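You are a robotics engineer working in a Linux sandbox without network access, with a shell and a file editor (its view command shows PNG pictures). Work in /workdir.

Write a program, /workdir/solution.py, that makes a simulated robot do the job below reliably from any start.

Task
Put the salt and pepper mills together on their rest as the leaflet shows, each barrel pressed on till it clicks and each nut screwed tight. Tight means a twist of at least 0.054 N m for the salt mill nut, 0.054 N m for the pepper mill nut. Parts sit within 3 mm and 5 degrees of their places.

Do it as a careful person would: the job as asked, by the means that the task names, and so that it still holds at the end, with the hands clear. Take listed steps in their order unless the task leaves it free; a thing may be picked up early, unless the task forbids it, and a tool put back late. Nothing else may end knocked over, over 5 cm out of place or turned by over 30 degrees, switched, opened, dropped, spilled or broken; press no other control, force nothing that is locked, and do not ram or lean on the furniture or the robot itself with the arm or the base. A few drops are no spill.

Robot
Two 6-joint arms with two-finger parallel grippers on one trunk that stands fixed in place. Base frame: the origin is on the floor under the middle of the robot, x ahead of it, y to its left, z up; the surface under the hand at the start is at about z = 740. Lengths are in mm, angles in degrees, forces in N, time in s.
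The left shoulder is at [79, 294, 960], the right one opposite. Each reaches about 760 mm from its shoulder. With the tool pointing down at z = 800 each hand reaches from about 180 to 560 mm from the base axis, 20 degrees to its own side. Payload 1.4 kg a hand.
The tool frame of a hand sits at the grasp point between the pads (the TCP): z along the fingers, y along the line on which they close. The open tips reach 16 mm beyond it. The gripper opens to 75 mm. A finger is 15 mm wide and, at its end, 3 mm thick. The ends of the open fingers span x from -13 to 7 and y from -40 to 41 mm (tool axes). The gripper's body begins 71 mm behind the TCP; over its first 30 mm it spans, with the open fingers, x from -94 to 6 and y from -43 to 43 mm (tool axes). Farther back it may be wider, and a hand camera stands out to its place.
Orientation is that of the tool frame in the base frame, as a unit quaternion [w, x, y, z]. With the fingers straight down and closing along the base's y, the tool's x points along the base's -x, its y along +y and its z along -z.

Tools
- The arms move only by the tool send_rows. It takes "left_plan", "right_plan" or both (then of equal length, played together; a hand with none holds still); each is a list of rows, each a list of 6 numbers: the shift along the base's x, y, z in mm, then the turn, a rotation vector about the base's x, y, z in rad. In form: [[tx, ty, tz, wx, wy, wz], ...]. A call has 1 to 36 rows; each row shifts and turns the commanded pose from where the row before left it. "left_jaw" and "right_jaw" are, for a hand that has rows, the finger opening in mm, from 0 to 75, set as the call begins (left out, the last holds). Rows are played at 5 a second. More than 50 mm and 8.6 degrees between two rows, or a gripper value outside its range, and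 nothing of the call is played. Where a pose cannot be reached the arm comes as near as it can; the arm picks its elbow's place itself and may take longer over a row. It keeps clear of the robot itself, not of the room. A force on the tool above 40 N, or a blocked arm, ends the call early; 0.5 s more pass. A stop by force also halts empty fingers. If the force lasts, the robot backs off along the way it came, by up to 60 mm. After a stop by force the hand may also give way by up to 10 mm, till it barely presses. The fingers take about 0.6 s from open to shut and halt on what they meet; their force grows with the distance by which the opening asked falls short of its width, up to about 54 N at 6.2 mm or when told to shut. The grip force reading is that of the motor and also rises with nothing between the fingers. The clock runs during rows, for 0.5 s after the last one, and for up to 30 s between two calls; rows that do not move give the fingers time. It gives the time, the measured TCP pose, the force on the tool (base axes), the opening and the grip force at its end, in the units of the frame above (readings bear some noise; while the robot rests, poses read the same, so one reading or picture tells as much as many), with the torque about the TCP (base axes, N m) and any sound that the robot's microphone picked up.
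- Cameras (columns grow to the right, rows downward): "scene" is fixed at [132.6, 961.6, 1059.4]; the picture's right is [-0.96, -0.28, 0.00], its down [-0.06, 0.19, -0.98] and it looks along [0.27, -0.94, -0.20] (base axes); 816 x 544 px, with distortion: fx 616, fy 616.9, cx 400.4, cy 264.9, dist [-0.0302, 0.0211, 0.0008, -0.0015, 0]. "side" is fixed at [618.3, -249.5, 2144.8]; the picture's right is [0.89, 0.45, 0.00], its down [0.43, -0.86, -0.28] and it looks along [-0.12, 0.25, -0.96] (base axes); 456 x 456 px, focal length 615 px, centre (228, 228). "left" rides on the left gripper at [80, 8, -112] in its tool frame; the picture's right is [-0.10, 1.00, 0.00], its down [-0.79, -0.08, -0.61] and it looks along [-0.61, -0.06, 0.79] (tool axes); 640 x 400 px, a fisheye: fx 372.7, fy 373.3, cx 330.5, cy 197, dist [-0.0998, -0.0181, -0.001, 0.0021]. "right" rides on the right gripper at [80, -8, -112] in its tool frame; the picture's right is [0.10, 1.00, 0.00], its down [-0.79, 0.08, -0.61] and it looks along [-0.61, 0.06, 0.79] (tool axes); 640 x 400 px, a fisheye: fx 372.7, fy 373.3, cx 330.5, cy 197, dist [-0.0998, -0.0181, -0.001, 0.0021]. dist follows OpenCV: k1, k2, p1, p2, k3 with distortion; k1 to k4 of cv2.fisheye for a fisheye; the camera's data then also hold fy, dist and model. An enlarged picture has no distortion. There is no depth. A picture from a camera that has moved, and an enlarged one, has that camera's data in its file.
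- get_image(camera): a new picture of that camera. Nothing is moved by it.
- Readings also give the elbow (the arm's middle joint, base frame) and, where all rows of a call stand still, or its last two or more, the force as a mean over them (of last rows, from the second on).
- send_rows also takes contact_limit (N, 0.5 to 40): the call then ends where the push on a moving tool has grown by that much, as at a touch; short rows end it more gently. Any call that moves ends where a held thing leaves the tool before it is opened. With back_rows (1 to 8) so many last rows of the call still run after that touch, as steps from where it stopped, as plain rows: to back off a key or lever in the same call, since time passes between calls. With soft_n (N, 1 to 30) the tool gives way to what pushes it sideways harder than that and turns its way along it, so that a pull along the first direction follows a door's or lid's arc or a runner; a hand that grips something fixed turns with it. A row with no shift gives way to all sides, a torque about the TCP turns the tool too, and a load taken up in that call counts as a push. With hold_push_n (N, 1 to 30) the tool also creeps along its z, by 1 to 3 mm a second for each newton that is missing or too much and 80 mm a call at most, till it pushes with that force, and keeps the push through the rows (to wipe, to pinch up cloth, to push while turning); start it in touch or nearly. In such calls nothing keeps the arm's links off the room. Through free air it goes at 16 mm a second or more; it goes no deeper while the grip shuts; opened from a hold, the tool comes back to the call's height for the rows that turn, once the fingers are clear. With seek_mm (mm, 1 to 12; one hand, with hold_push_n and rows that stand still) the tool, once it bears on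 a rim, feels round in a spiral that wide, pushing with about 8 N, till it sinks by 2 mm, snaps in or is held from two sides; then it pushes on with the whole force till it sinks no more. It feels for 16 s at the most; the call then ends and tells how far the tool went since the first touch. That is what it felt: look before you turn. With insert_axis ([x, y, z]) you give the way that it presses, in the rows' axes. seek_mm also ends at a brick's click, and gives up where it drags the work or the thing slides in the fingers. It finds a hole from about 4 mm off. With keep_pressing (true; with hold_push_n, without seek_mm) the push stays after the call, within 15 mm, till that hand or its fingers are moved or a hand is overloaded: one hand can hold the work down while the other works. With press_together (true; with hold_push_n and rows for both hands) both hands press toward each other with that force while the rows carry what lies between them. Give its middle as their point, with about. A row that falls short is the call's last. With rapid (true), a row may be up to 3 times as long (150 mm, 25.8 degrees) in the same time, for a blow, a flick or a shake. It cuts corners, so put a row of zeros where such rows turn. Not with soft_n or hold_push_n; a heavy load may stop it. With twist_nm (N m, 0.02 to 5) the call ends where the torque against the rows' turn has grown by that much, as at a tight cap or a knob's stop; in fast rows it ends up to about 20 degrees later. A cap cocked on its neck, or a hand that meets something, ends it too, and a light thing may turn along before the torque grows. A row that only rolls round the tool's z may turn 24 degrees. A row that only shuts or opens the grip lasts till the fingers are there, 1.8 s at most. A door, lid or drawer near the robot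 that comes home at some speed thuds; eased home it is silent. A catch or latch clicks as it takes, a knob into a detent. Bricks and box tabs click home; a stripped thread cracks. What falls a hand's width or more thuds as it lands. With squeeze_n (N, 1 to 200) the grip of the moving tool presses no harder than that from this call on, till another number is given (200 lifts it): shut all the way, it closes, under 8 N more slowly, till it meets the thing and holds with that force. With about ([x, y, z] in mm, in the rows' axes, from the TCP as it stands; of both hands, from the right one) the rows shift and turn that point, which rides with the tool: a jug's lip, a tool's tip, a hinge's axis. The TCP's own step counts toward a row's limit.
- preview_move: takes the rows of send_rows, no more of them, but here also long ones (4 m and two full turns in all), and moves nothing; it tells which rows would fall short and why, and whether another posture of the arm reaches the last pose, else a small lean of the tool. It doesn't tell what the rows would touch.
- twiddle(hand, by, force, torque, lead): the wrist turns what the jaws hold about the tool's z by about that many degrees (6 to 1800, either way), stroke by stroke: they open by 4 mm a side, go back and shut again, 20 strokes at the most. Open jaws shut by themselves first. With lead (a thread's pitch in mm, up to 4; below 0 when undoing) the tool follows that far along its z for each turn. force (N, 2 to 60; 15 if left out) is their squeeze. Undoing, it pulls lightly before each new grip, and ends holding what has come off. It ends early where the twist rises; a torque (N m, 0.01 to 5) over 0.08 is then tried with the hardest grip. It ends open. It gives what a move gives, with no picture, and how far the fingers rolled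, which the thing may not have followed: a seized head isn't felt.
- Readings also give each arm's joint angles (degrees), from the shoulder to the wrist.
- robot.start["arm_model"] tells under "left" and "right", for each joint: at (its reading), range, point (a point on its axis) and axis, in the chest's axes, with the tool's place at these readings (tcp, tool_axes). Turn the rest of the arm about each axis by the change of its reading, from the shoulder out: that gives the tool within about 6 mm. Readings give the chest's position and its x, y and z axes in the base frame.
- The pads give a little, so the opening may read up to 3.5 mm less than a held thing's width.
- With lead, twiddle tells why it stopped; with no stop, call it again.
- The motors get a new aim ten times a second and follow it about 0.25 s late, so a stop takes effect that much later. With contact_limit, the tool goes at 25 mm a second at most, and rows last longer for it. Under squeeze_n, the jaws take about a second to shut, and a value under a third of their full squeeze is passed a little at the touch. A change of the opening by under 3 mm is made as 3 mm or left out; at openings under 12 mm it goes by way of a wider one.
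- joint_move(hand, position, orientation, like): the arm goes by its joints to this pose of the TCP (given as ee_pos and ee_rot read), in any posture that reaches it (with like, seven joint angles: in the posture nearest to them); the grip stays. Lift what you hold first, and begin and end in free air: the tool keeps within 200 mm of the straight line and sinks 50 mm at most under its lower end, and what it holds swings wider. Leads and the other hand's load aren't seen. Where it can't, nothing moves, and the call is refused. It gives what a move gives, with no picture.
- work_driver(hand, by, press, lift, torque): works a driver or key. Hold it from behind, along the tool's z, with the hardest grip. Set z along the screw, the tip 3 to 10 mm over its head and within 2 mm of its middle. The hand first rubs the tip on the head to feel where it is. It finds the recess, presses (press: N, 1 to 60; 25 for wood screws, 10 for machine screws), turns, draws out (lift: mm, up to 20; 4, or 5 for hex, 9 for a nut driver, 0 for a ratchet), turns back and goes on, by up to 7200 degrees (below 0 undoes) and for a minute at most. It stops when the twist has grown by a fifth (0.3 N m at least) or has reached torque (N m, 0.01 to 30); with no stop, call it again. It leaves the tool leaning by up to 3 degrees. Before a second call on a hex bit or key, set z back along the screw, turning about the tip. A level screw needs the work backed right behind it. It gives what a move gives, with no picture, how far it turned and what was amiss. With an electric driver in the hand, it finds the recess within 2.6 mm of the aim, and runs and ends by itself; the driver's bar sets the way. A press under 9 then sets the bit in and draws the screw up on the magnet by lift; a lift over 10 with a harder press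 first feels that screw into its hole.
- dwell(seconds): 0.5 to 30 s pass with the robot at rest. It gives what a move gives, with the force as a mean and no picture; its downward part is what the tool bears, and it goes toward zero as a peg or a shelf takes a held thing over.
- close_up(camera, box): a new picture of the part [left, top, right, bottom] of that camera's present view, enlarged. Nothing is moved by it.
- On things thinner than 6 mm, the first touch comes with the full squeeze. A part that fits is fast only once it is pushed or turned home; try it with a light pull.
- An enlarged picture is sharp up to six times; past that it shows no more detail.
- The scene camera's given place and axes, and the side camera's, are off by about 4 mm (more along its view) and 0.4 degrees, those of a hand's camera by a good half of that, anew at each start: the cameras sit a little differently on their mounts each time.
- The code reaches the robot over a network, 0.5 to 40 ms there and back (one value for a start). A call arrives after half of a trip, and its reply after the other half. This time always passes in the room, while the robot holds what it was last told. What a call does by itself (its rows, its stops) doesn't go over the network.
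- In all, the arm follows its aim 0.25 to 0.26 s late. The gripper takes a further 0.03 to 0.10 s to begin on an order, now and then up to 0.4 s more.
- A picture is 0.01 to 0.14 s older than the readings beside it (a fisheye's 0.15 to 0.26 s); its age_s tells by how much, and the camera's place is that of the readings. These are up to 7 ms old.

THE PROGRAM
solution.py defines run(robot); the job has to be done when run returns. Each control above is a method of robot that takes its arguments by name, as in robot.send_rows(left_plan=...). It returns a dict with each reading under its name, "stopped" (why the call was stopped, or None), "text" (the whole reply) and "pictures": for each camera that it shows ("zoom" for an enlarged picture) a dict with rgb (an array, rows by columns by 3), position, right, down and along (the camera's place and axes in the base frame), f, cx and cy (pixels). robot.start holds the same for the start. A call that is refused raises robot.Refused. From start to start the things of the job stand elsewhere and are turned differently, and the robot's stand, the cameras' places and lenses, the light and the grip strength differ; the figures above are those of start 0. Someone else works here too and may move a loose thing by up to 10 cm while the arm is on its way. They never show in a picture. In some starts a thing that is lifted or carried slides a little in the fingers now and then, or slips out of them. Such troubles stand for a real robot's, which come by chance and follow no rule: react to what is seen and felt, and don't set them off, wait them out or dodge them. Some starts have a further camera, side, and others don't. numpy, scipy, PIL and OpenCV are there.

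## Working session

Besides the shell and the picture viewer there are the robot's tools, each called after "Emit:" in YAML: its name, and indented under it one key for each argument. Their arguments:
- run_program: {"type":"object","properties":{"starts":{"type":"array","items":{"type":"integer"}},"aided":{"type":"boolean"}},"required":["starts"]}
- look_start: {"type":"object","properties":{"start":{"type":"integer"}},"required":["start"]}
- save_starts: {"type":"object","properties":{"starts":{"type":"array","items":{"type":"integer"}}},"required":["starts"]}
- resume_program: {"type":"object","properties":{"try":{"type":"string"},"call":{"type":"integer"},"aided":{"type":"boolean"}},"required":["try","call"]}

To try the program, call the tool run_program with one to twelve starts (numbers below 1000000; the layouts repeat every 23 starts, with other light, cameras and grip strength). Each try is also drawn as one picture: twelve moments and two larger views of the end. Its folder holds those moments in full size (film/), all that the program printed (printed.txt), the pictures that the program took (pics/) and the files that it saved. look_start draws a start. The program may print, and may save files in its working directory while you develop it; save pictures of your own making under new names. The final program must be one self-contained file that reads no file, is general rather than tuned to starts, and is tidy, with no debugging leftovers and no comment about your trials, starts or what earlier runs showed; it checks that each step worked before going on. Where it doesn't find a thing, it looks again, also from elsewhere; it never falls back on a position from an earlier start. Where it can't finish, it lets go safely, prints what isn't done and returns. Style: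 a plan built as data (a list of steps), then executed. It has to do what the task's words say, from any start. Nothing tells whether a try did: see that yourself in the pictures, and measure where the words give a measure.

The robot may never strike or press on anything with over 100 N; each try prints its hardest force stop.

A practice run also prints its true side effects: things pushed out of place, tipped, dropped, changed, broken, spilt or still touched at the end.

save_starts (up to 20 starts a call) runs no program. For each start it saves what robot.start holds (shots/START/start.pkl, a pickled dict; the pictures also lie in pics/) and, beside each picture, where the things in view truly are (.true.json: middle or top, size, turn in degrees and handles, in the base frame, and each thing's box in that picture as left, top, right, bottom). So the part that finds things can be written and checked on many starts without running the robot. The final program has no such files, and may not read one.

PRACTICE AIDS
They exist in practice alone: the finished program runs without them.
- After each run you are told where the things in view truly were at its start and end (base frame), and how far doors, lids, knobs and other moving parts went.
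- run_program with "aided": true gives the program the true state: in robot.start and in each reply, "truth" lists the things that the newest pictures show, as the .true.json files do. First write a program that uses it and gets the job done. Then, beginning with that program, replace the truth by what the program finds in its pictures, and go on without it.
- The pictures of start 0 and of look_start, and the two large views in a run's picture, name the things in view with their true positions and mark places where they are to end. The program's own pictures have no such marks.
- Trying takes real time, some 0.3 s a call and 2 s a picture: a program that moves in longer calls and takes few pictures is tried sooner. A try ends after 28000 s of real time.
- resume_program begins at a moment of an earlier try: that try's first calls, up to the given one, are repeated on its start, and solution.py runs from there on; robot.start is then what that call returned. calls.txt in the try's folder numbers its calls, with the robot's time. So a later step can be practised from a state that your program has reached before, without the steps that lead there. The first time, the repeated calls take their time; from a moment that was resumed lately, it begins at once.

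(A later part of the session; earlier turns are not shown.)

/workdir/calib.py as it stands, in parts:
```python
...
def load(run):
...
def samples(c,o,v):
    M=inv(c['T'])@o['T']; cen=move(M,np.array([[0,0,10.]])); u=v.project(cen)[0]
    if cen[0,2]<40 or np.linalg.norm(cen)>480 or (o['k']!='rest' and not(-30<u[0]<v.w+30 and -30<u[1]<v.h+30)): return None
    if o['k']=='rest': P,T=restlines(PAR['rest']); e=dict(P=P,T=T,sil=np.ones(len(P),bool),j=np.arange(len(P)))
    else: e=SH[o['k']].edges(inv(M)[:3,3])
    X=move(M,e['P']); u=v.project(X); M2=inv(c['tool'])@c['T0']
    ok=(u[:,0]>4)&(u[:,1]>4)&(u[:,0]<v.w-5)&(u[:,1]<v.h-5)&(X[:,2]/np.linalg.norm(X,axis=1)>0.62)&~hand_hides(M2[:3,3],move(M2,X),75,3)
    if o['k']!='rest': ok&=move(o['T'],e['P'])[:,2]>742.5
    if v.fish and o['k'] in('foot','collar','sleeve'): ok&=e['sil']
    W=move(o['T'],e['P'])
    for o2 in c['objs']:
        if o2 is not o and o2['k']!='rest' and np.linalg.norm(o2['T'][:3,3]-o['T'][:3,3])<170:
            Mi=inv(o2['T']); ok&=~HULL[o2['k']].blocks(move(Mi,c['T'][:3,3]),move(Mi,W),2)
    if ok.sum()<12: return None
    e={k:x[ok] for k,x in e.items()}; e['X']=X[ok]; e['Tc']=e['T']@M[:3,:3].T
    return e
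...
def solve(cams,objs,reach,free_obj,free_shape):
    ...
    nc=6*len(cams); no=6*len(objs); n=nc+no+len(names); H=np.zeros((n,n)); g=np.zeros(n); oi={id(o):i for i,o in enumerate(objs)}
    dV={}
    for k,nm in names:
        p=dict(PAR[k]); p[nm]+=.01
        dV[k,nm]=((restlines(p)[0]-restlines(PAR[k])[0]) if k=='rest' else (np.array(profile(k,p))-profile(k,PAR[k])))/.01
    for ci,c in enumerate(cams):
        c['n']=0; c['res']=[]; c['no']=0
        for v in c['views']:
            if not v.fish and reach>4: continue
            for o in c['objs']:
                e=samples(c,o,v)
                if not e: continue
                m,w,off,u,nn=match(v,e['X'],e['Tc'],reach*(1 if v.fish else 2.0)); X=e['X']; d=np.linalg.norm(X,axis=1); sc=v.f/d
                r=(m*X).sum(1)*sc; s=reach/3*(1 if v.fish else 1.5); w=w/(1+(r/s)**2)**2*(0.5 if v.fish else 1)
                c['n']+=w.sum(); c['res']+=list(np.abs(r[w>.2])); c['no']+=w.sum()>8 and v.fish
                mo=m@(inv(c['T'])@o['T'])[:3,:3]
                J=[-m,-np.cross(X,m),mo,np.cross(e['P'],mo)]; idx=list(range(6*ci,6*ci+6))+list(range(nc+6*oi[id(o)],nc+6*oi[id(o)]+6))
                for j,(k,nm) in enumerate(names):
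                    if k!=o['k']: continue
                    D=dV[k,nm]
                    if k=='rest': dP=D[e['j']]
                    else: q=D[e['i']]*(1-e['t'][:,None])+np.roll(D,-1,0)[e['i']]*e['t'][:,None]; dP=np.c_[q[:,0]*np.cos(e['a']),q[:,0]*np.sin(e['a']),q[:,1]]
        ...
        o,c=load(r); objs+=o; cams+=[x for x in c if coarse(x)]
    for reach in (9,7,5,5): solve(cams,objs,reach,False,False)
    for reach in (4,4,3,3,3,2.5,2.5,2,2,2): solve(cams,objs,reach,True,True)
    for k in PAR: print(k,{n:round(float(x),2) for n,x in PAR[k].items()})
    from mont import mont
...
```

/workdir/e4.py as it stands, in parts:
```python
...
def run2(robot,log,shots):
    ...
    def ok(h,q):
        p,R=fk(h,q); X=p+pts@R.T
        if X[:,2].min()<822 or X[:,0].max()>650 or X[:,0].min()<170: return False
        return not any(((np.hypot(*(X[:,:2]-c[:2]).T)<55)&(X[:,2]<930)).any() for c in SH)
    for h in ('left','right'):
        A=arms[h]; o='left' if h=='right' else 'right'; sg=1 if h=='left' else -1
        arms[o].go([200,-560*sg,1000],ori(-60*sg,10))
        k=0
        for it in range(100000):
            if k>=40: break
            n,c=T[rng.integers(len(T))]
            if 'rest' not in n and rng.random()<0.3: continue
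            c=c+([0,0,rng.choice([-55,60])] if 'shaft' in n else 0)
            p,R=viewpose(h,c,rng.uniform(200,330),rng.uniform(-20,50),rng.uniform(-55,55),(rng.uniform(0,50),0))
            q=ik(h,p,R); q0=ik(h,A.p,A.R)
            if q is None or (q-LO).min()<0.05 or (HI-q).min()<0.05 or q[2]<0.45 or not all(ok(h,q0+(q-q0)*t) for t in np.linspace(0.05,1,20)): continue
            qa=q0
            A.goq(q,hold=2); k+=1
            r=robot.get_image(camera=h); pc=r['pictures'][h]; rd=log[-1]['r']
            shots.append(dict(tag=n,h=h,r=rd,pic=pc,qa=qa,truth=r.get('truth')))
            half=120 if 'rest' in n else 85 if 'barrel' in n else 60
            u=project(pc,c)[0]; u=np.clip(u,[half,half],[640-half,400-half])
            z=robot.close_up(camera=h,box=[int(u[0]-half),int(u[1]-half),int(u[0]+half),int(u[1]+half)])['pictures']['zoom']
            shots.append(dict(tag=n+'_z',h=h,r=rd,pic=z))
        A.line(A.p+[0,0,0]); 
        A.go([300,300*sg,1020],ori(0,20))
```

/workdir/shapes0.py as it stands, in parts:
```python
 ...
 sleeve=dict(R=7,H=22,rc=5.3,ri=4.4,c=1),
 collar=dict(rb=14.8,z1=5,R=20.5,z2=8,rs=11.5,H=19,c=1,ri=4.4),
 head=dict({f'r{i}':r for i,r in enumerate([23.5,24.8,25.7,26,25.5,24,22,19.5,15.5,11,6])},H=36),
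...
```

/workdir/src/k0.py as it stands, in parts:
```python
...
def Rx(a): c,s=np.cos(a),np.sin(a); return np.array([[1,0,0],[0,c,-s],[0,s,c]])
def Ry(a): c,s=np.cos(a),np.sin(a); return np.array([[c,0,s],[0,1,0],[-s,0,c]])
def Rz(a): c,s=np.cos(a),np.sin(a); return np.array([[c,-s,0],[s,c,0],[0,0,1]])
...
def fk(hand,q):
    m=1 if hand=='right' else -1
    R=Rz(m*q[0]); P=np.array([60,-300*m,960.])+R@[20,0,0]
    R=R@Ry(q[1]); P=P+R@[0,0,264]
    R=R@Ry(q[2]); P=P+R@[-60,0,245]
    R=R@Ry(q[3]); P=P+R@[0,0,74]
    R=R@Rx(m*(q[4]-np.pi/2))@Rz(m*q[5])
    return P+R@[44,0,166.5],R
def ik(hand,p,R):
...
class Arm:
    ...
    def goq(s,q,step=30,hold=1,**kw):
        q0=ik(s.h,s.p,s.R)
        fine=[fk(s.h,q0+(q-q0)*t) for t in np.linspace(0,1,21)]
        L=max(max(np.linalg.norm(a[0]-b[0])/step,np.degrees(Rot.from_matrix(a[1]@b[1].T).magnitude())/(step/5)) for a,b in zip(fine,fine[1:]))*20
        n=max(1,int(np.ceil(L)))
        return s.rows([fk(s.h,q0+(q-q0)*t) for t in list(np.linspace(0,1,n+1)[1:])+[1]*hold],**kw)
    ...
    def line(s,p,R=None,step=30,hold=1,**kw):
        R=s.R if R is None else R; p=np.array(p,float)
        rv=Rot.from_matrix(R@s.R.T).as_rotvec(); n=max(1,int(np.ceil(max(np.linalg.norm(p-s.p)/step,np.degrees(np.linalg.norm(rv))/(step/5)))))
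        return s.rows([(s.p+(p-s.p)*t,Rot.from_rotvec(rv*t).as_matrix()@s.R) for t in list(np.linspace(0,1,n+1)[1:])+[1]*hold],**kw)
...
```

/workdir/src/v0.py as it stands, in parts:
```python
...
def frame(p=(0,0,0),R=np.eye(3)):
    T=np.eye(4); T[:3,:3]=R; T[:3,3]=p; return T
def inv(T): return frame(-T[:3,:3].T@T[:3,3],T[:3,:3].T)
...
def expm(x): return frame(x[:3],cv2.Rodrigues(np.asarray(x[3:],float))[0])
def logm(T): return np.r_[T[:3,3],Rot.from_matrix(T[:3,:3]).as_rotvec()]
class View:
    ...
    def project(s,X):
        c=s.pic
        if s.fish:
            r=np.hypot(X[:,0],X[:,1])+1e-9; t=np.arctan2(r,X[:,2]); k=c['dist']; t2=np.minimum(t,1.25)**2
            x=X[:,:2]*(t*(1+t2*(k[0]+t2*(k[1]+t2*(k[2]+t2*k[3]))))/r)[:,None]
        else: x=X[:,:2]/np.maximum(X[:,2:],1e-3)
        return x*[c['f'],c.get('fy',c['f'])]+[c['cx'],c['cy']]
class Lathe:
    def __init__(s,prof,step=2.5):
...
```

View /workdir/pics/m.png

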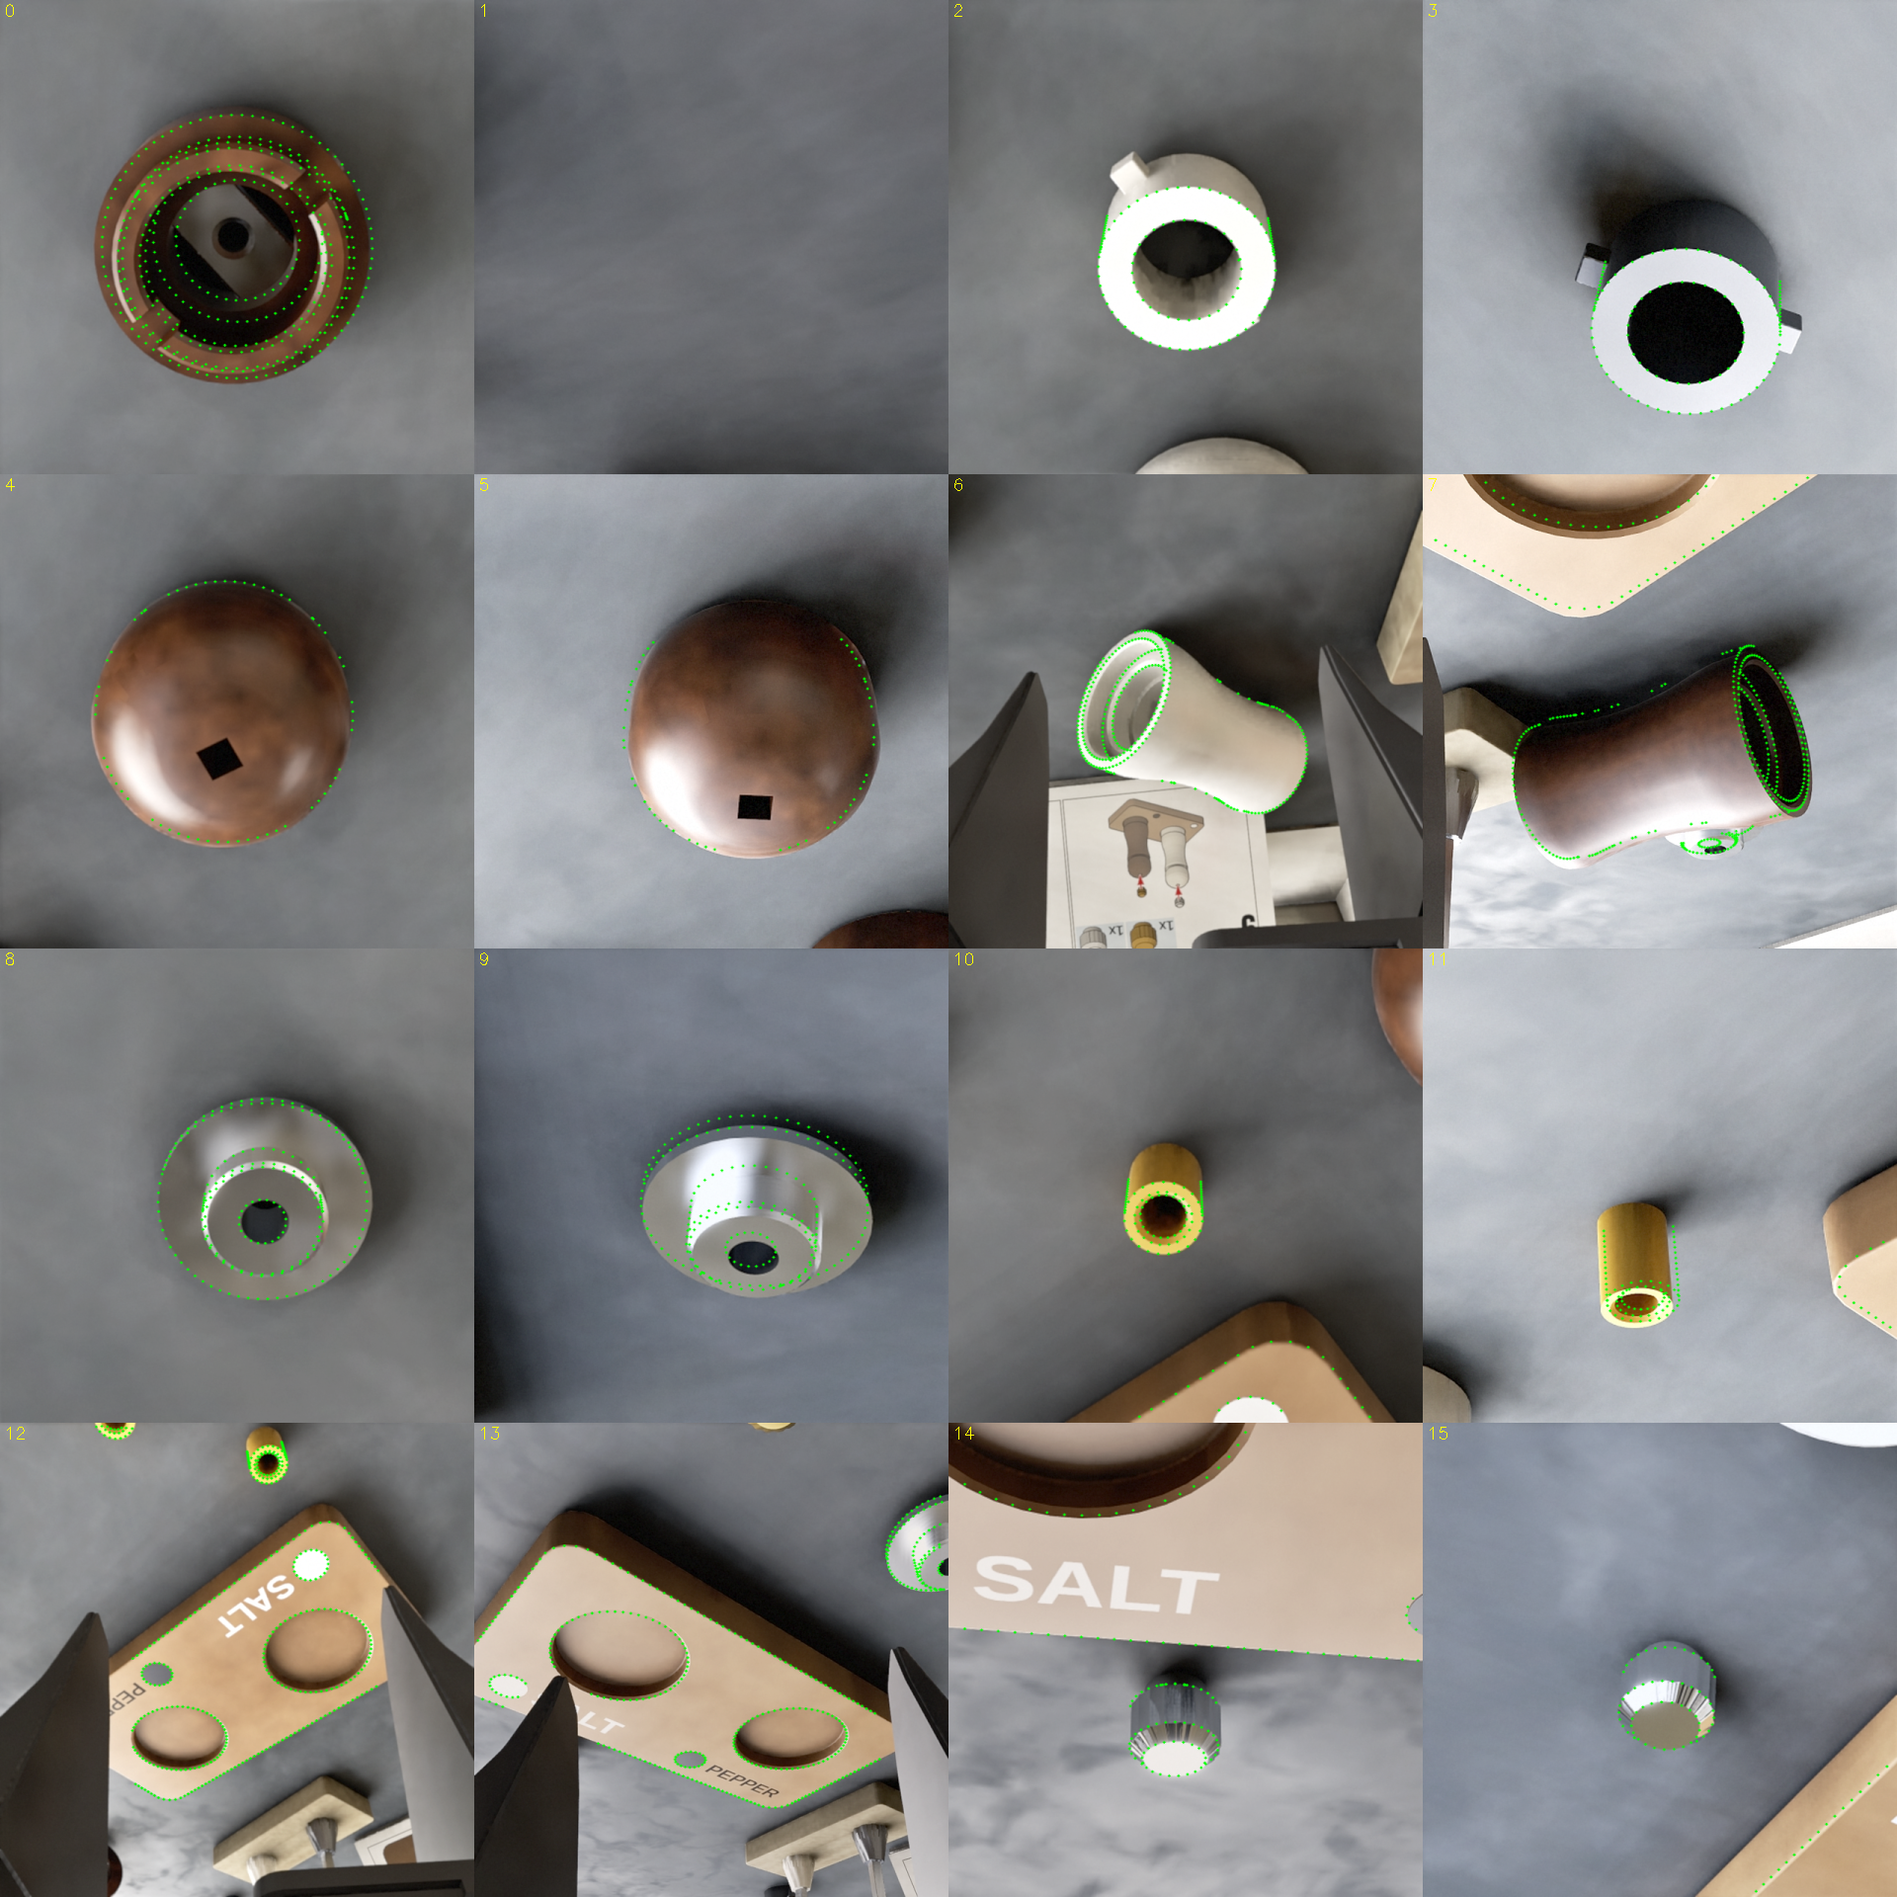

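```bash
cd /workdir; cat > t1.py <<'E'
import sys; sys.path.insert(0,'/workdir/src')
from v0 import *
for run in ('009_start4','009_start12'):
  log,shots,tr=pickle.load(open(f'runs/{run}/log.pkl','rb'))
  for a,b in list(zip(shots[::2],shots[1::2]))[::4]:
    va,vb=View(a['pic']),View(b['pic']); z=b['pic']
    k=vb.f/373/1.0; n=int(640/k); s=640/n
    x,y=np.meshgrid((np.arange(n)+.5)*s-.5,(np.arange(n)+.5)*s-.5); X=np.c_[(x.ravel()-z['cx'])/z['f'],(y.ravel()-z['cy'])/z['f'],np.ones(x.size)]
    u=va.project(X).reshape(n,n,2).astype(np.float32)
    A=cv2.GaussianBlur(cv2.remap(va.img.mean(2),u[...,0],u[...,1],cv2.INTER_CUBIC),(0,0),1); B=cv2.GaussianBlur(cv2.resize(vb.img.mean(2),(n,n),interpolation=cv2.INTER_AREA),(0,0),1.5)
    W=np.eye(2,3,dtype=np.float32)
    try: cc,W=cv2.findTransformECC(B,A,W,cv2.MOTION_AFFINE,(3,100,1e-6))
    except: continue
    c=W@[n/2,n/2,1]-n/2
    print(a['h'],a['tag'][:12].ljust(12),u[n//2,n//2].round(),'shift',c,'scale',np.round(100*(np.diag(W)-1),1),round(cc,3),a['pic']['age_s'],z['age_s'],z['position']-a['pic']['position'],np.round(np.degrees(logm(inv(va.T)@vb.T)[3:]),2))
E
python3 t1.py
```

```text
left salt mill ba [327. 149.] shift [-0.9  -0.95] scale [0.3 0.4] 0.989 0.153 0.183 [0. 0. 0.] [-0.  0. -0.]
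left spacer sleev [322. 141.] shift [-1.83  0.58] scale [-0.6 -2.9] 0.963 0.176 0.183 [0. 0. 0.] [0. 0. 0.]
left spacer sleev [328. 153.] shift [0.26 1.48] scale [-0.8 -5.9] 0.96 0.168 0.174 [0. 0. 0.] [-0.01  0.01 -0.  ]
left salt mill he [323. 155.] shift [-0.45 -0.68] scale [0.8 1.3] 0.974 0.157 0.164 [0. 0. 0.] [-0.01 -0.    0.  ]
left pepper mill  [327. 159.] shift [-1.12 -0.18] scale [ 0.7 -0.8] 0.983 0.159 0.176 [0. 0. 0.] [-0. -0.  0.]
left pepper mill  [328. 164.] shift [-1.37  0.05] scale [-0.4  0.9] 0.976 0.17 0.177 [0. 0. 0.] [0. 0. 0.]
left pepper mill  [328. 194.] shift [-1.88  0.21] scale [-1.7  1. ] 0.966 0.181 0.154 [0. 0. 0.] [0. 0. 0.]
left pepper mill  [328. 188.] shift [-1.71  0.18] scale [ 0.6 -3.7] 0.989 0.159 0.165 [0. 0. 0.] [0.   0.01 0.  ]
left pepper mill  [328. 149.] shift [-0.99 -0.78] scale [-1.6 -0.7] 0.963 0.183 0.157 [0.1 0.1 0. ] [-0.  0.  0.]
left spacer sleev [322. 153.] shift [0.35 2.25] scale [-3.5 -5.1] 0.966 0.183 0.167 [0. 0. 0.] [0. 0. 0.]
left salt mill nu [324. 159.] shift [-0.85 -0.53] scale [ 0.2 -1.4] 0.977 0.206 0.216 [0. 0. 0.] [0. 0. 0.]
left spacer sleev [324. 159.] shift [-0.51  0.34] scale [ 4.1 -1.5] 0.941 0.214 0.2 [0. 0. 0.] [0. 0. 0.]
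left spacer sleev [319. 139.] shift [-1.09 -0.65] scale [ 0.2 -0.1] 0.949 0.202 0.212 [0. 0. 0.] [0. 0. 0.]
left pepper mill  [328. 172.] shift [-1.4  -0.87] scale [ 0.1 -0.5] 0.979 0.188 0.208 [0. 0. 0.] [0. 0. 0.]
left spacer sleev [329. 166.] shift [-1.37 -0.57] scale [-2.8  2.7] 0.95 0.186 0.196 [0. 0. 0.] [0. 0. 0.]
left pepper mill  [330. 189.] shift [-1.34 -0.81] scale [ 1.5 -0.8] 0.97 0.191 0.211 [0. 0. 0.] [0. 0. 0.]
left mill rest    [323. 146.] shift [-0.68 -0.49] scale [0.  0.3] 0.993 0.203 0.213 [0. 0. 0.] [ 0.  0. -0.]
left pepper mill  [328. 178.] shift [-6.21 -1.9 ] scale [42.9 29.5] 0.731 0.207 0.193 [0.  0.1 0. ] [-0.01 -0.01 -0.01]
left spacer sleev [328. 170.] shift [-1.03  0.18] scale [-0.2 -4.6] 0.984 0.198 0.198 [0. 0. 0.] [0. 0. 0.]
left mill rest    [323. 164.] shift [-0.83 -0.59] scale [-0.2 -0.1] 0.987 0.198 0.185 [0. 0. 0.] [ 0.  0. -0.]
right guide collar [336. 162.] shift [ 0.06 -1.42] scale [0.9 3. ] 0.947 0.258 0.235 [0. 0. 0.] [0. 0. 0.]
right salt mill nu [329. 194.] shift [-0.16 -0.54] scale [-2.1 -1.8] 0.965 0.257 0.243 [0. 0. 0.] [0. 0. 0.]
right salt mill sh [326. 178.] shift [-1.43 -0.51] scale [1.1 0.4] 0.974 0.252 0.229 [0.  0.1 0. ] [0. 0. 0.]
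right salt mill fo [328. 169.] shift [-0.46 -1.01] scale [0.6 1. ] 0.968 0.253 0.239 [0. 0. 0.] [0. 0. 0.]
right guide collar [330. 178.] shift [-0.56 -1.1 ] scale [2.7 4.3] 0.875 0.229 0.229 [0. 0. 0.] [0. 0. 0.]
right guide collar [324. 172.] shift [-0.83 -0.47] scale [2.2 4.4] 0.952 0.24 0.26 [0. 0. 0.] [0. 0. 0.]
right guide collar [334. 173.] shift [ 0.55 -1.71] scale [-0.1  4. ] 0.911 0.231 0.241 [0. 0. 0.] [0. 0. 0.]
right salt mill sh [321. 178.] shift [-1.74 -0.38] scale [-2.   0.5] 0.965 0.258 0.244 [0. 0. 0.] [0. 0. 0.]
right salt mill fo [337. 183.] shift [-1.06 -0.64] scale [1.2 1.3] 0.97 0.254 0.231 [0. 0. 0.] [0. 0. 0.]
right salt mill nu [333. 175.] shift [-0.09 -0.65] scale [-3.3 -1.6] 0.967 0.253 0.239 [0. 0. 0.] [0. 0. 0.]
```

```bash
cd /workdir; python3 - <<'E'
s=open('src/v0.py').read()
s=s.replace("+[c['cx'],c['cy']]\nclass Lathe","+[c['cx']-(0.9 if s.fish else .5),c['cy']-(.6 if s.fish else .5)]\nclass Lathe")
open('src/v0.py','w').write(s)
s=open('calib.py').read()
s=s.replace("if not v.fish and reach>4: continue","if not v.fish and reach>5: continue").replace("reach*(1 if v.fish else 2.0)","reach*(1 if v.fish else 2.5)").replace("(1 if v.fish else 1.5); w","(1 if v.fish else 2.5); w")
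s=s.replace("    if ok.sum()<12","    ii=np.flatnonzero(ok); _,k=np.unique(np.c_[np.round(u[ii]/(3 if v.fish else 6)),e['i'][ii]//2 if 'i' in e and o['k'] not in('head','barrel') else 0*ii],axis=0,return_index=True); ok[:]=False; ok[ii[k]]=True\n    if ok.sum()<12")
s=s.replace("for reach in (9,7,5,5):","for reach in (9,7,6,5,5):").replace("(4,4,3,3,3,2.5,2.5,2,2,2)","(5,5,4,4,4,4,3,3,3,3,2.5,2.5,2,2,2,1.5,1.5,1.5)").replace("+=20 if","+=5 if")
s=s.replace("    for k in PAR: print","    pickle.dump(PAR,open('par.pkl','wb'))\n    for k in PAR: print")
open('calib.py','w').write(s)
s=open('shapes0.py').read()
s=s.replace("z1=5,R=20.5,z2=8","z1=6,R=20.5,z2=9").replace("ri=22.8","ri=23.3")
open('shapes0.py','w').write(s)
E
time python3 calib.py | tail -10
cat > errm.py <<'E'
import sys; sys.path.insert(0,'/workdir/src')
from v0 import *
PAR,objs,cams=pickle.load(open('calib.pkl','rb'))
for c in cams:
    if c['run']!='009_start12' : continue
    M=inv(c['T0'])@c['tool']; Tt=c['T']@M; D=Tt@inv(c['tool']); sd=np.sqrt(np.diag(np.linalg.inv(c['H']+np.eye(6)*1e-6)))
    if c['no']>=4: print(c['h'][0],np.degrees(c['q']).round().astype(int),'dTCP',(Tt-c['tool'])[:3,3].round(1),'rot(tool)',np.degrees(logm(inv(c['tool'])@Tt)[3:]).round(1),c['no'],round(np.median(c['res']),2))
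E
python3 errm.py
```

```text
1.5 30395.750685807998 0.15592025667356074
1.5 29721.82310545099 0.15409495589412614
foot {'R': 27.05, 'h1': 19.99, 'rs': 22.53, 'H': 27.99, 'c': 1.02, 'ri': 17.23, 'ci': 1.04, 'zl': 12.38, 'rl': 12.26}
ring {'R': 17.0, 'H': 22.27, 'ri': 10.45}
sleeve {'R': 7.52, 'H': 22.23, 'rc': 5.53, 'ri': 4.49, 'c': 1.02}
collar {'rb': 14.8, 'z1': 7.24, 'R': 21.05, 'z2': 10.29, 'rs': 12.03, 'H': 19.33, 'c': 1.04, 'ri': 4.49}
head {'r0': 23.5, 'r1': 25.25, 'r2': 25.71, 'r3': 25.86, 'r4': 26.03, 'r5': 25.32, 'r6': 23.87, 'r7': 21.54, 'r8': 18.82, 'r9': 11.0, 'r10': 6.0, 'H': 36.0}
nut {'rb': 8.92, 'z1': 4.62, 'R': 9.78, 'z2': 5.25, 'z3': 15.15, 'H': 18.22, 'rt': 6.96}
barrel {'r0': 26.92, 'r1': 27.01, 'r2': 27.01, 'r3': 25.82, 'r4': 23.98, 'r5': 22.93, 'r6': 22.2, 'r7': 22.06, 'r8': 22.47, 'r9': 23.42, 'r10': 24.82, 'r11': 25.47, 'r12': 25.0, 'H': 83.86, 'ri': 23.86, 'rt': 15.96, 'zs': 9.99, 'rs': 17.34}
rest {'a': 100.0, 'b': 52.0, 'rc': 12.37, 'H': 20.0, 'x': 50.0, 'y': 9.55, 'R': 28.17, 'dx': -27.87, 'dy': -36.03, 'dr': 8.02}
l [ 26  44  70  58 101  51] dTCP [ 1.7  3.1 -2.4] rot(tool) [-1.2  1.  -2.3] 4 0.17
l [-10  52  61  67  90 -24] dTCP [ 0.9 -2.3 -0.4] rot(tool) [ 1.   0.8 -2.4] 4 0.13
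l [ 17   0 138  20  85 -12] dTCP [-2.3  2.8 -1.1] rot(tool) [ 0.2  1.4 -2.4] 5 0.13
l [ 41  22 108  34  95  17] dTCP [ 0.2  7.2 -2. ] rot(tool) [-0.6  1.5 -2. ] 4 0.17
l [49 52 58 67 92 34] dTCP [ 2.6  5.9 -3.4] rot(tool) [-1.1  1.3 -2.3] 5 0.15
l [37 51 58 74 90 11] dTCP [ 1.5  4.5 -1. ] rot(tool) [-0.4  1.3 -2.3] 4 0.17
l [  0  30  88  58  83 -64] dTCP [-3.3  2.2 -1.5] rot(tool) [ 1.6  0.5 -2.6] 4 0.14
l [ 34  15 116  26  88  -4] dTCP [-0.8  6.6 -2.8] rot(tool) [ 0.   1.5 -2.2] 5 0.13
l [35 42 68 72 90 -6] dTCP [ 0.6  5.2 -1. ] rot(tool) [ 0.   1.1 -2.5] 4 0.16
l [-2 38 74 82 91 -3] dTCP [3.6 1.7 0.4] rot(tool) [ 0.9  0.8 -2.2] 4 0.14
l [14 30 88 64 88 42] dTCP [ 2.1  2.2 -0.4] rot(tool) [-0.5  0.6 -2.7] 4 0.14
l [ -5  18 111  48  89 -17] dTCP [-0.4  0.   1.8] rot(tool) [ 0.9  1.3 -2.3] 4 0.18
l [  3  32  93  50  83 -53] dTCP [-2.7  1.6 -0.4] rot(tool) [ 1.2  0.6 -2.7] 4 0.14
l [15 52 47 77 90 -3] dTCP [ 1.4  2.4 -0.6] rot(tool) [ 0.5  1.8 -2.5] 5 0.16
r [38 53 60 40 88 -3] dTCP [ 4.2 -2.5 -6.5] rot(tool) [ 1.4  2.  -3.3] 5 0.17
r [  9  22 106  53  90  43] dTCP [-1.8 -2.4 -3.7] rot(tool) [ 2.3 -0.5 -3.4] 4 0.16
r [ 54  58  44  72  85 -40] dTCP [ 3.6 -2.6 -6.6] rot(tool) [ 1.4  2.7 -3.1] 4 0.18
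r [ 38  48  68  44 108  40] dTCP [ 1.6 -4.7 -3.6] rot(tool) [ 2.2  0.  -3.6] 4 0.12
r [ 18  27  98  47  78 -56] dTCP [-0.1  0.6 -3.8] rot(tool) [ 0.5  2.7 -3. ] 4 0.17
r [ 52  41  74  51  79 -37] dTCP [ 3.4 -1.9 -5.2] rot(tool) [ 0.9  2.8 -2.9] 5 0.15
real	1m6.322s
user	1m4.569s
sys	0m1.956s
```

```bash
cd /workdir; cat > errm.py <<'E'
import sys; sys.path.insert(0,'/workdir/src')
from v0 import *
from scipy.optimize import least_squares
PAR,objs,cams=pickle.load(open('calib.pkl','rb'))
def chain(hand,q):
    m=1 if hand=='right' else -1; out=[]
    R=Rz(m*q[0]); P=np.array([60,-300*m,960.]); out.append((P,np.array([0,0,m*1.]))); P=P+R@[20,0,0]; out.append((P,R[:,1]))
    R=R@Ry(q[1]); P=P+R@[0,0,264]; out.append((P,R[:,1]))
    R=R@Ry(q[2]); P=P+R@[-60,0,245]; out.append((P,R[:,1]))
    R=R@Ry(q[3]); P=P+R@[0,0,74]; out.append((P,m*R[:,0]))
    R=R@Rx(m*(q[4]-np.pi/2))@Rz(m*q[5]); out.append((P,m*R[:,2]))
    return out,P+R@[44,0,166.5],R
def torque(h,q):
    J,p,R=chain(h,q); M=[(1,1.47,(J[1][0]+J[2][0])/2),(2,1.0,(J[2][0]+J[3][0])/2),(3,.47,J[4][0]*.7+J[3][0]*.3),(4,.4,J[4][0]+R[:,2]*10),(5,.6,p+R@[-38,0,-100])]
    return np.array([sum(np.cross((c-J[i][0])/1000,[0,0,-9.81*m])@J[i][1] for k,m,c in M if k>=i) for i in range(6)])
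def fit(C,use,verbose=False):
    h=C[0]['h']; M=inv(C[0]['tool'])@C[0]['T0']
    Q=[ik(h,c['tool'][:3,3],c['tool'][:3,:3]) for c in C]; Q=[(a+c['q'])/2 if a is not None else c['q'] for a,c in zip(Q,C)]
    tq=[torque(h,q) for q in Q]; dr=[np.sign(c['q']-c['qa']) if c['qa'] is not None else np.zeros(6) for c in C]
    L=[np.linalg.cholesky(np.linalg.inv(np.linalg.inv(c['H']*4+1e-6*np.eye(6))+np.diag([.15]*3+[.0006]*3)**2)).T for c in C]
    sg=np.r_[[.03]*6,[2,2,2,.004,.004,.004],np.full(6,.01*('flex' in use)+1e-7),np.full(6,.01*('play' in use)+1e-7),np.array([2,2,2,.004,.004,.004])*(('base' in use)+1e-5),np.full(6,.01*('gsign' in use)+1e-7),np.full(6,.02*('gain' in use)+1e-7)]
    q0=np.mean(Q,0)
    def pred(x,i):
        x=x*sg; B=frame([60,-300 if h=='right' else 300,900])
        return B@expm(x[24:30])@inv(B)@frame(*fk(h,Q[i]+x[:6]+x[12:18]*tq[i]+x[18:24]*dr[i]+x[30:36]*np.tanh(tq[i]/.05)+x[36:42]*(Q[i]-q0)))@M@expm(x[6:12])
    f=lambda x:np.r_[np.concatenate([L[i]@logm(inv(c['T'])@pred(x,i)) for i,c in enumerate(C)]),x]
    r=least_squares(f,np.zeros(len(sg)),loss='soft_l1'); x=r.x*sg
    E=np.array([np.r_[((c['T']@inv(M))-pred(r.x,i)@inv(M))[:3,3],np.degrees(logm(inv(c['T'])@pred(r.x,i))[3:])] for i,c in enumerate(C)])
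    print(C[0]['run'],h,len(C),use,'cost',round(r.cost,1),'mad',np.median(np.abs(E),0)*1.48)
    if verbose:
        print('   off',np.degrees(x[:6]),'mount',x[6:9],np.degrees(x[9:12]),'\n   flex',np.degrees(x[12:18]),'play',np.degrees(x[18:24]),'\n   base',x[24:27],np.degrees(x[27:30]),'gsign',np.degrees(x[30:36]),'gain%',x[36:42]*100)
if __name__=='__main__':
  for run,h in (('009_start12','left'),('009_start12','right'),('009_start4','left')):
    C=[c for c in cams if c['run']==run and c['h']==h and c['no']>=2 and np.median(c['res'])<.25]
    for use in ((),('flex',),('flex','play'),('flex','gsign'),('flex','base'),('flex','gain')): fit(C,use,use==('flex','play'))
    fit(C,('flex','play','base','gsign','gain'),True)
E
time python3 errm.py
```

```text
009_start12 left 35 () cost 1045.6 mad [1.21 2.35 1.54 0.25 0.33 0.28]
009_start12 left 35 ('flex',) cost 958.0 mad [1.03 1.9  1.   0.25 0.32 0.24]
009_start12 left 35 ('flex', 'play') cost 894.4 mad [1.04 1.48 0.98 0.22 0.26 0.33]
   off [-0.56  0.56 -1.76  1.07  0.    1.81] mount [1.2  1.63 0.41] [-0.02 -0.06 -0.12] 
   flex [-0.   -0.    0.29  0.61 -0.09  0.  ] play [-0.15 -0.01  0.01  0.03 -0.11 -0.08] 
   base [0. 0. 0.] [ 0. -0. -0.] gsign [-0. -0. -0.  0. -0. -0.] gain% [-0. -0.  0. -0. -0. -0.]
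009_start12 left 35 ('flex', 'gsign') cost 933.0 mad [0.87 2.21 0.94 0.2  0.3  0.25]
009_start12 left 35 ('flex', 'base') cost 441.0 mad [0.36 0.81 0.58 0.24 0.13 0.15]
009_start12 left 35 ('flex', 'gain') cost 889.4 mad [1.5  1.2  1.1  0.27 0.27 0.4 ]
009_start12 left 35 ('flex', 'play', 'base', 'gsign', 'gain') cost 361.0 mad [0.53 0.78 0.59 0.15 0.08 0.12]
   off [ 0.03  0.47  0.08  0.6  -0.33  2.43] mount [-0.21 -1.04  1.33] [-0.07 -0.   -0.03] 
   flex [ 0.   -0.04  0.27  0.12  0.02 -0.  ] play [-0.09 -0.    0.03  0.03 -0.04 -0.02] 
   base [9.72 2.11 2.35] [ 0.02 -0.86 -0.  ] gsign [ 0.    0.05  0.01  0.17  0.15 -0.03] gain% [ 0.52  1.19 -0.07 -0.39 -0.45  0.11]
009_start12 right 35 () cost 929.6 mad [1.55 1.51 1.   0.4  0.26 0.2 ]
009_start12 right 35 ('flex',) cost 853.3 mad [1.5  1.65 1.03 0.18 0.19 0.23]
009_start12 right 35 ('flex', 'play') cost 715.3 mad [0.95 1.55 1.01 0.19 0.23 0.16]
   off [ 0.56  0.71 -1.29  1.2   2.26 -2.47] mount [ 0.6  -0.78  2.87] [ 0.4   0.01 -0.05] 
   flex [-0.   -0.    0.05  0.73  1.37 -0.  ] play [-0.18  0.12  0.09 -0.02 -0.03 -0.02] 
   base [0. 0. 0.] [-0. -0. -0.] gsign [-0.  0. -0.  0.  0. -0.] gain% [-0. -0.  0. -0. -0.  0.]
009_start12 right 35 ('flex', 'gsign') cost 851.3 mad [1.54 1.63 1.   0.17 0.19 0.23]
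009_start12 right 35 ('flex', 'base') cost 548.7 mad [0.7  0.92 0.68 0.14 0.18 0.2 ]
009_start12 right 35 ('flex', 'gain') cost 697.8 mad [0.91 1.19 0.95 0.16 0.23 0.21]
009_start12 right 35 ('flex', 'play', 'base', 'gsign', 'gain') cost 446.5 mad [0.51 0.57 0.52 0.11 0.16 0.17]
   off [ 0.63  0.02 -0.17  0.99  1.96 -2.38] mount [-0.13 -1.67  3.34] [0.18 0.03 0.  ] 
   flex [ 0.    0.01  0.1   0.58 -0.4   0.  ] play [-0.12 -0.02 -0.   -0.03 -0.05 -0.05] 
   base [5.23 2.36 0.17] [-0.16 -0.5   0.01] gsign [ 0.    0.   -0.02  0.09 -0.09  0.01] gain% [ 0.12  0.7   0.27  0.18 -2.47  0.12]
009_start4 left 40 () cost 1510.1 mad [1.36 4.01 2.35 0.43 0.25 0.17]
009_start4 left 40 ('flex',) cost 1406.1 mad [1.59 3.93 2.35 0.37 0.3  0.19]
009_start4 left 40 ('flex', 'play') cost 1150.1 mad [1.23 2.11 1.85 0.38 0.3  0.31]
   off [-0.73  1.1  -1.74  1.76 -0.64 -3.57] mount [-0.16  1.46  0.91] [ 0.13 -0.31 -0.11] 
   flex [-0.   -0.01  0.14  0.65 -1.02 -0.  ] play [-0.28 -0.03  0.08 -0.06 -0.13 -0.13] 
   base [ 0. -0. -0.] [ 0. -0. -0.] gsign [-0.  0. -0.  0. -0.  0.] gain% [-0. -0.  0.  0.  0. -0.]
009_start4 left 40 ('flex', 'gsign') cost 1384.7 mad [1.52 4.02 2.37 0.33 0.28 0.18]
009_start4 left 40 ('flex', 'base') cost 466.2 mad [0.58 0.7  0.6  0.16 0.18 0.16]
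009_start4 left 40 ('flex', 'gain') cost 1111.1 mad [1.37 2.16 1.82 0.33 0.24 0.3 ]
009_start4 left 40 ('flex', 'play', 'base', 'gsign', 'gain') cost 355.0 mad [0.39 0.6  0.51 0.16 0.16 0.1 ]
   off [-0.29  0.36  1.68  1.12 -1.18 -3.12] mount [-0.61 -0.8   1.47] [-0.03 -0.22 -0.07] 
   flex [-0.    0.01 -0.17  1.36 -0.04 -0.02] play [-0.1  -0.03 -0.03 -0.02 -0.03 -0.01] 
   base [10.16 -0.41  0.76] [ 0.11 -1.11  0.01] gsign [-0.    0.04  0.14  0.17  0.1  -0.44] gain% [ 0.12  0.61  0.19  1.43 -0.89 -0.09]
real	0m54.240s
user	1m29.348s
sys	0m0.008s
```

```bash
cd /workdir; python3 - <<'E'
s=open('e4.py').read()
s=s.replace("            n,c=T[rng.integers(len(T))]\n            if 'rest' not in n and rng.random()<0.3: continue\n","            n,c=T[0]\n")
s=s.replace("rng.uniform(200,330),rng.uniform(-20,50),rng.uniform(-55,55),(rng.uniform(0,50),0))","rng.uniform(230,400),rng.uniform(-25,35),rng.uniform(-70,70),(rng.uniform(40,110),rng.uniform(-40,40)))\n            R=Rot.from_rotvec(R[:,0]*rng.uniform(-.4,.4)).as_matrix()@R")
s=s.replace("for t in np.linspace(0.05,1,20)): continue","for t in np.linspace(0.05 if k else 1,1,20)): continue\n            Xc=(c-p-R@[80,0,-112])@R; \n            if not(-1.0<np.arctan2(Xc[0],Xc[2])+0.657-0.5<0.1 and abs(Xc[1])<0.35*np.linalg.norm(Xc) and np.arctan2(Xc[0],Xc[2])+0.657>0.12 and np.arctan2(Xc[0],Xc[2])+0.657<0.36): continue")
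s=s.replace("if k>=40: break","if k>=30: break")
a=s.index("            A.goq(q,hold=2); k+=1"); b=s.index("        A.line(A.p+[0,0,0]); ")
s=s[:a]+"""            k+=1
            for rep in range(2):
                if rep:
                    qa=q+np.sign(q-qa)*0.03
                    if ik(h,*fk(h,qa)) is None: break
                    A.goq(qa,hold=0)
                A.goq(q,hold=3); rd=log[-1]['r']
                pc=robot.get_image(camera=h)['pictures'][h] if k==1 and not rep else pc
                z=robot.close_up(camera=h,box=[150,0,510,300])['pictures']['zoom']
                shots.append(dict(tag=n+'_z',h=h,r=rd,pic=z,qa=qa))
"""+s[b:]
open('e5.py','w').write(s)
E
cat src/k0.py e5.py > solution.py
```

```text
(no output)
```

Emit:
run_program:
  starts: [18]
  aided: true

```text
start 18: the program ran to its end; ended at 332 s after 308 calls; force stops 0; side effects: none; picture: runs/010_start18/film.png
truly, at the start (base frame, mm): mill rest middle [378.0, -35.0, 750.0], turned 4.0 degrees; salt mill foot middle [519.0, -146.0, 754.0], turned -110.0 degrees; salt mill shaft middle [562.0, -49.0, 828.0], turned -80.0 degrees; salt burr ring middle [545.0, 164.0, 751.0], turned -97.0 degrees; spacer sleeve middle [628.0, -123.0, 751.0], turned 59.0 degrees; guide collar middle [400.0, -300.0, 749.0], turned -123.0 degrees; salt mill head middle [351.0, 258.0, 758.0], turned -106.0 degrees; pepper mill foot middle [456.0, 288.0, 754.0], turned 25.0 degrees; pepper mill shaft middle [551.0, 14.0, 828.0], turned -55.0 degrees; pepper burr ring middle [395.0, -196.0, 751.0], turned -89.0 degrees; spacer sleeve middle [353.0, 80.0, 751.0], turned -180.0 degrees; guide collar middle [281.0, 71.0, 749.0], turned 157.0 degrees; pepper mill head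 middle [615.0, 202.0, 758.0], turned 21.0 degrees; salt mill barrel middle [575.0, 314.0, 766.0], turned 158.0 degrees; salt mill nut middle [582.0, -148.0, 749.0], turned 16.0 degrees; pepper mill barrel middle [602.0, -278.0, 766.0], turned 111.0 degrees
truly, at the end (base frame, mm): mill rest middle [378.0, -35.0, 750.0], turned 4.0 degrees; salt mill foot middle [519.0, -146.0, 754.0], turned -110.0 degrees; salt mill shaft middle [562.0, -49.0, 828.0], turned -80.0 degrees; salt burr ring middle [545.0, 164.0, 751.0], turned -97.0 degrees; spacer sleeve middle [628.0, -123.0, 751.0], turned 59.0 degrees; guide collar middle [400.0, -300.0, 749.0], turned -123.0 degrees; salt mill head middle [351.0, 258.0, 758.0], turned -106.0 degrees; pepper mill foot middle [456.0, 288.0, 754.0], turned 25.0 degrees; pepper mill shaft middle [551.0, 14.0, 828.0], turned -55.0 degrees; pepper burr ring middle [395.0, -196.0, 751.0], turned -89.0 degrees; spacer sleeve middle [353.0, 80.0, 751.0], turned -180.0 degrees; guide collar middle [281.0, 71.0, 749.0], turned 157.0 degrees; pepper mill head middle [615.0, 202.0, 758.0], turned 21.0 degrees; salt mill barrel middle [575.0, 314.0, 766.0], turned 158.0 degrees; salt mill nut middle [582.0, -148.0, 749.0], turned 16.0 degrees; pepper mill barrel middle [602.0, -278.0, 766.0], turned 111.0 degrees
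```

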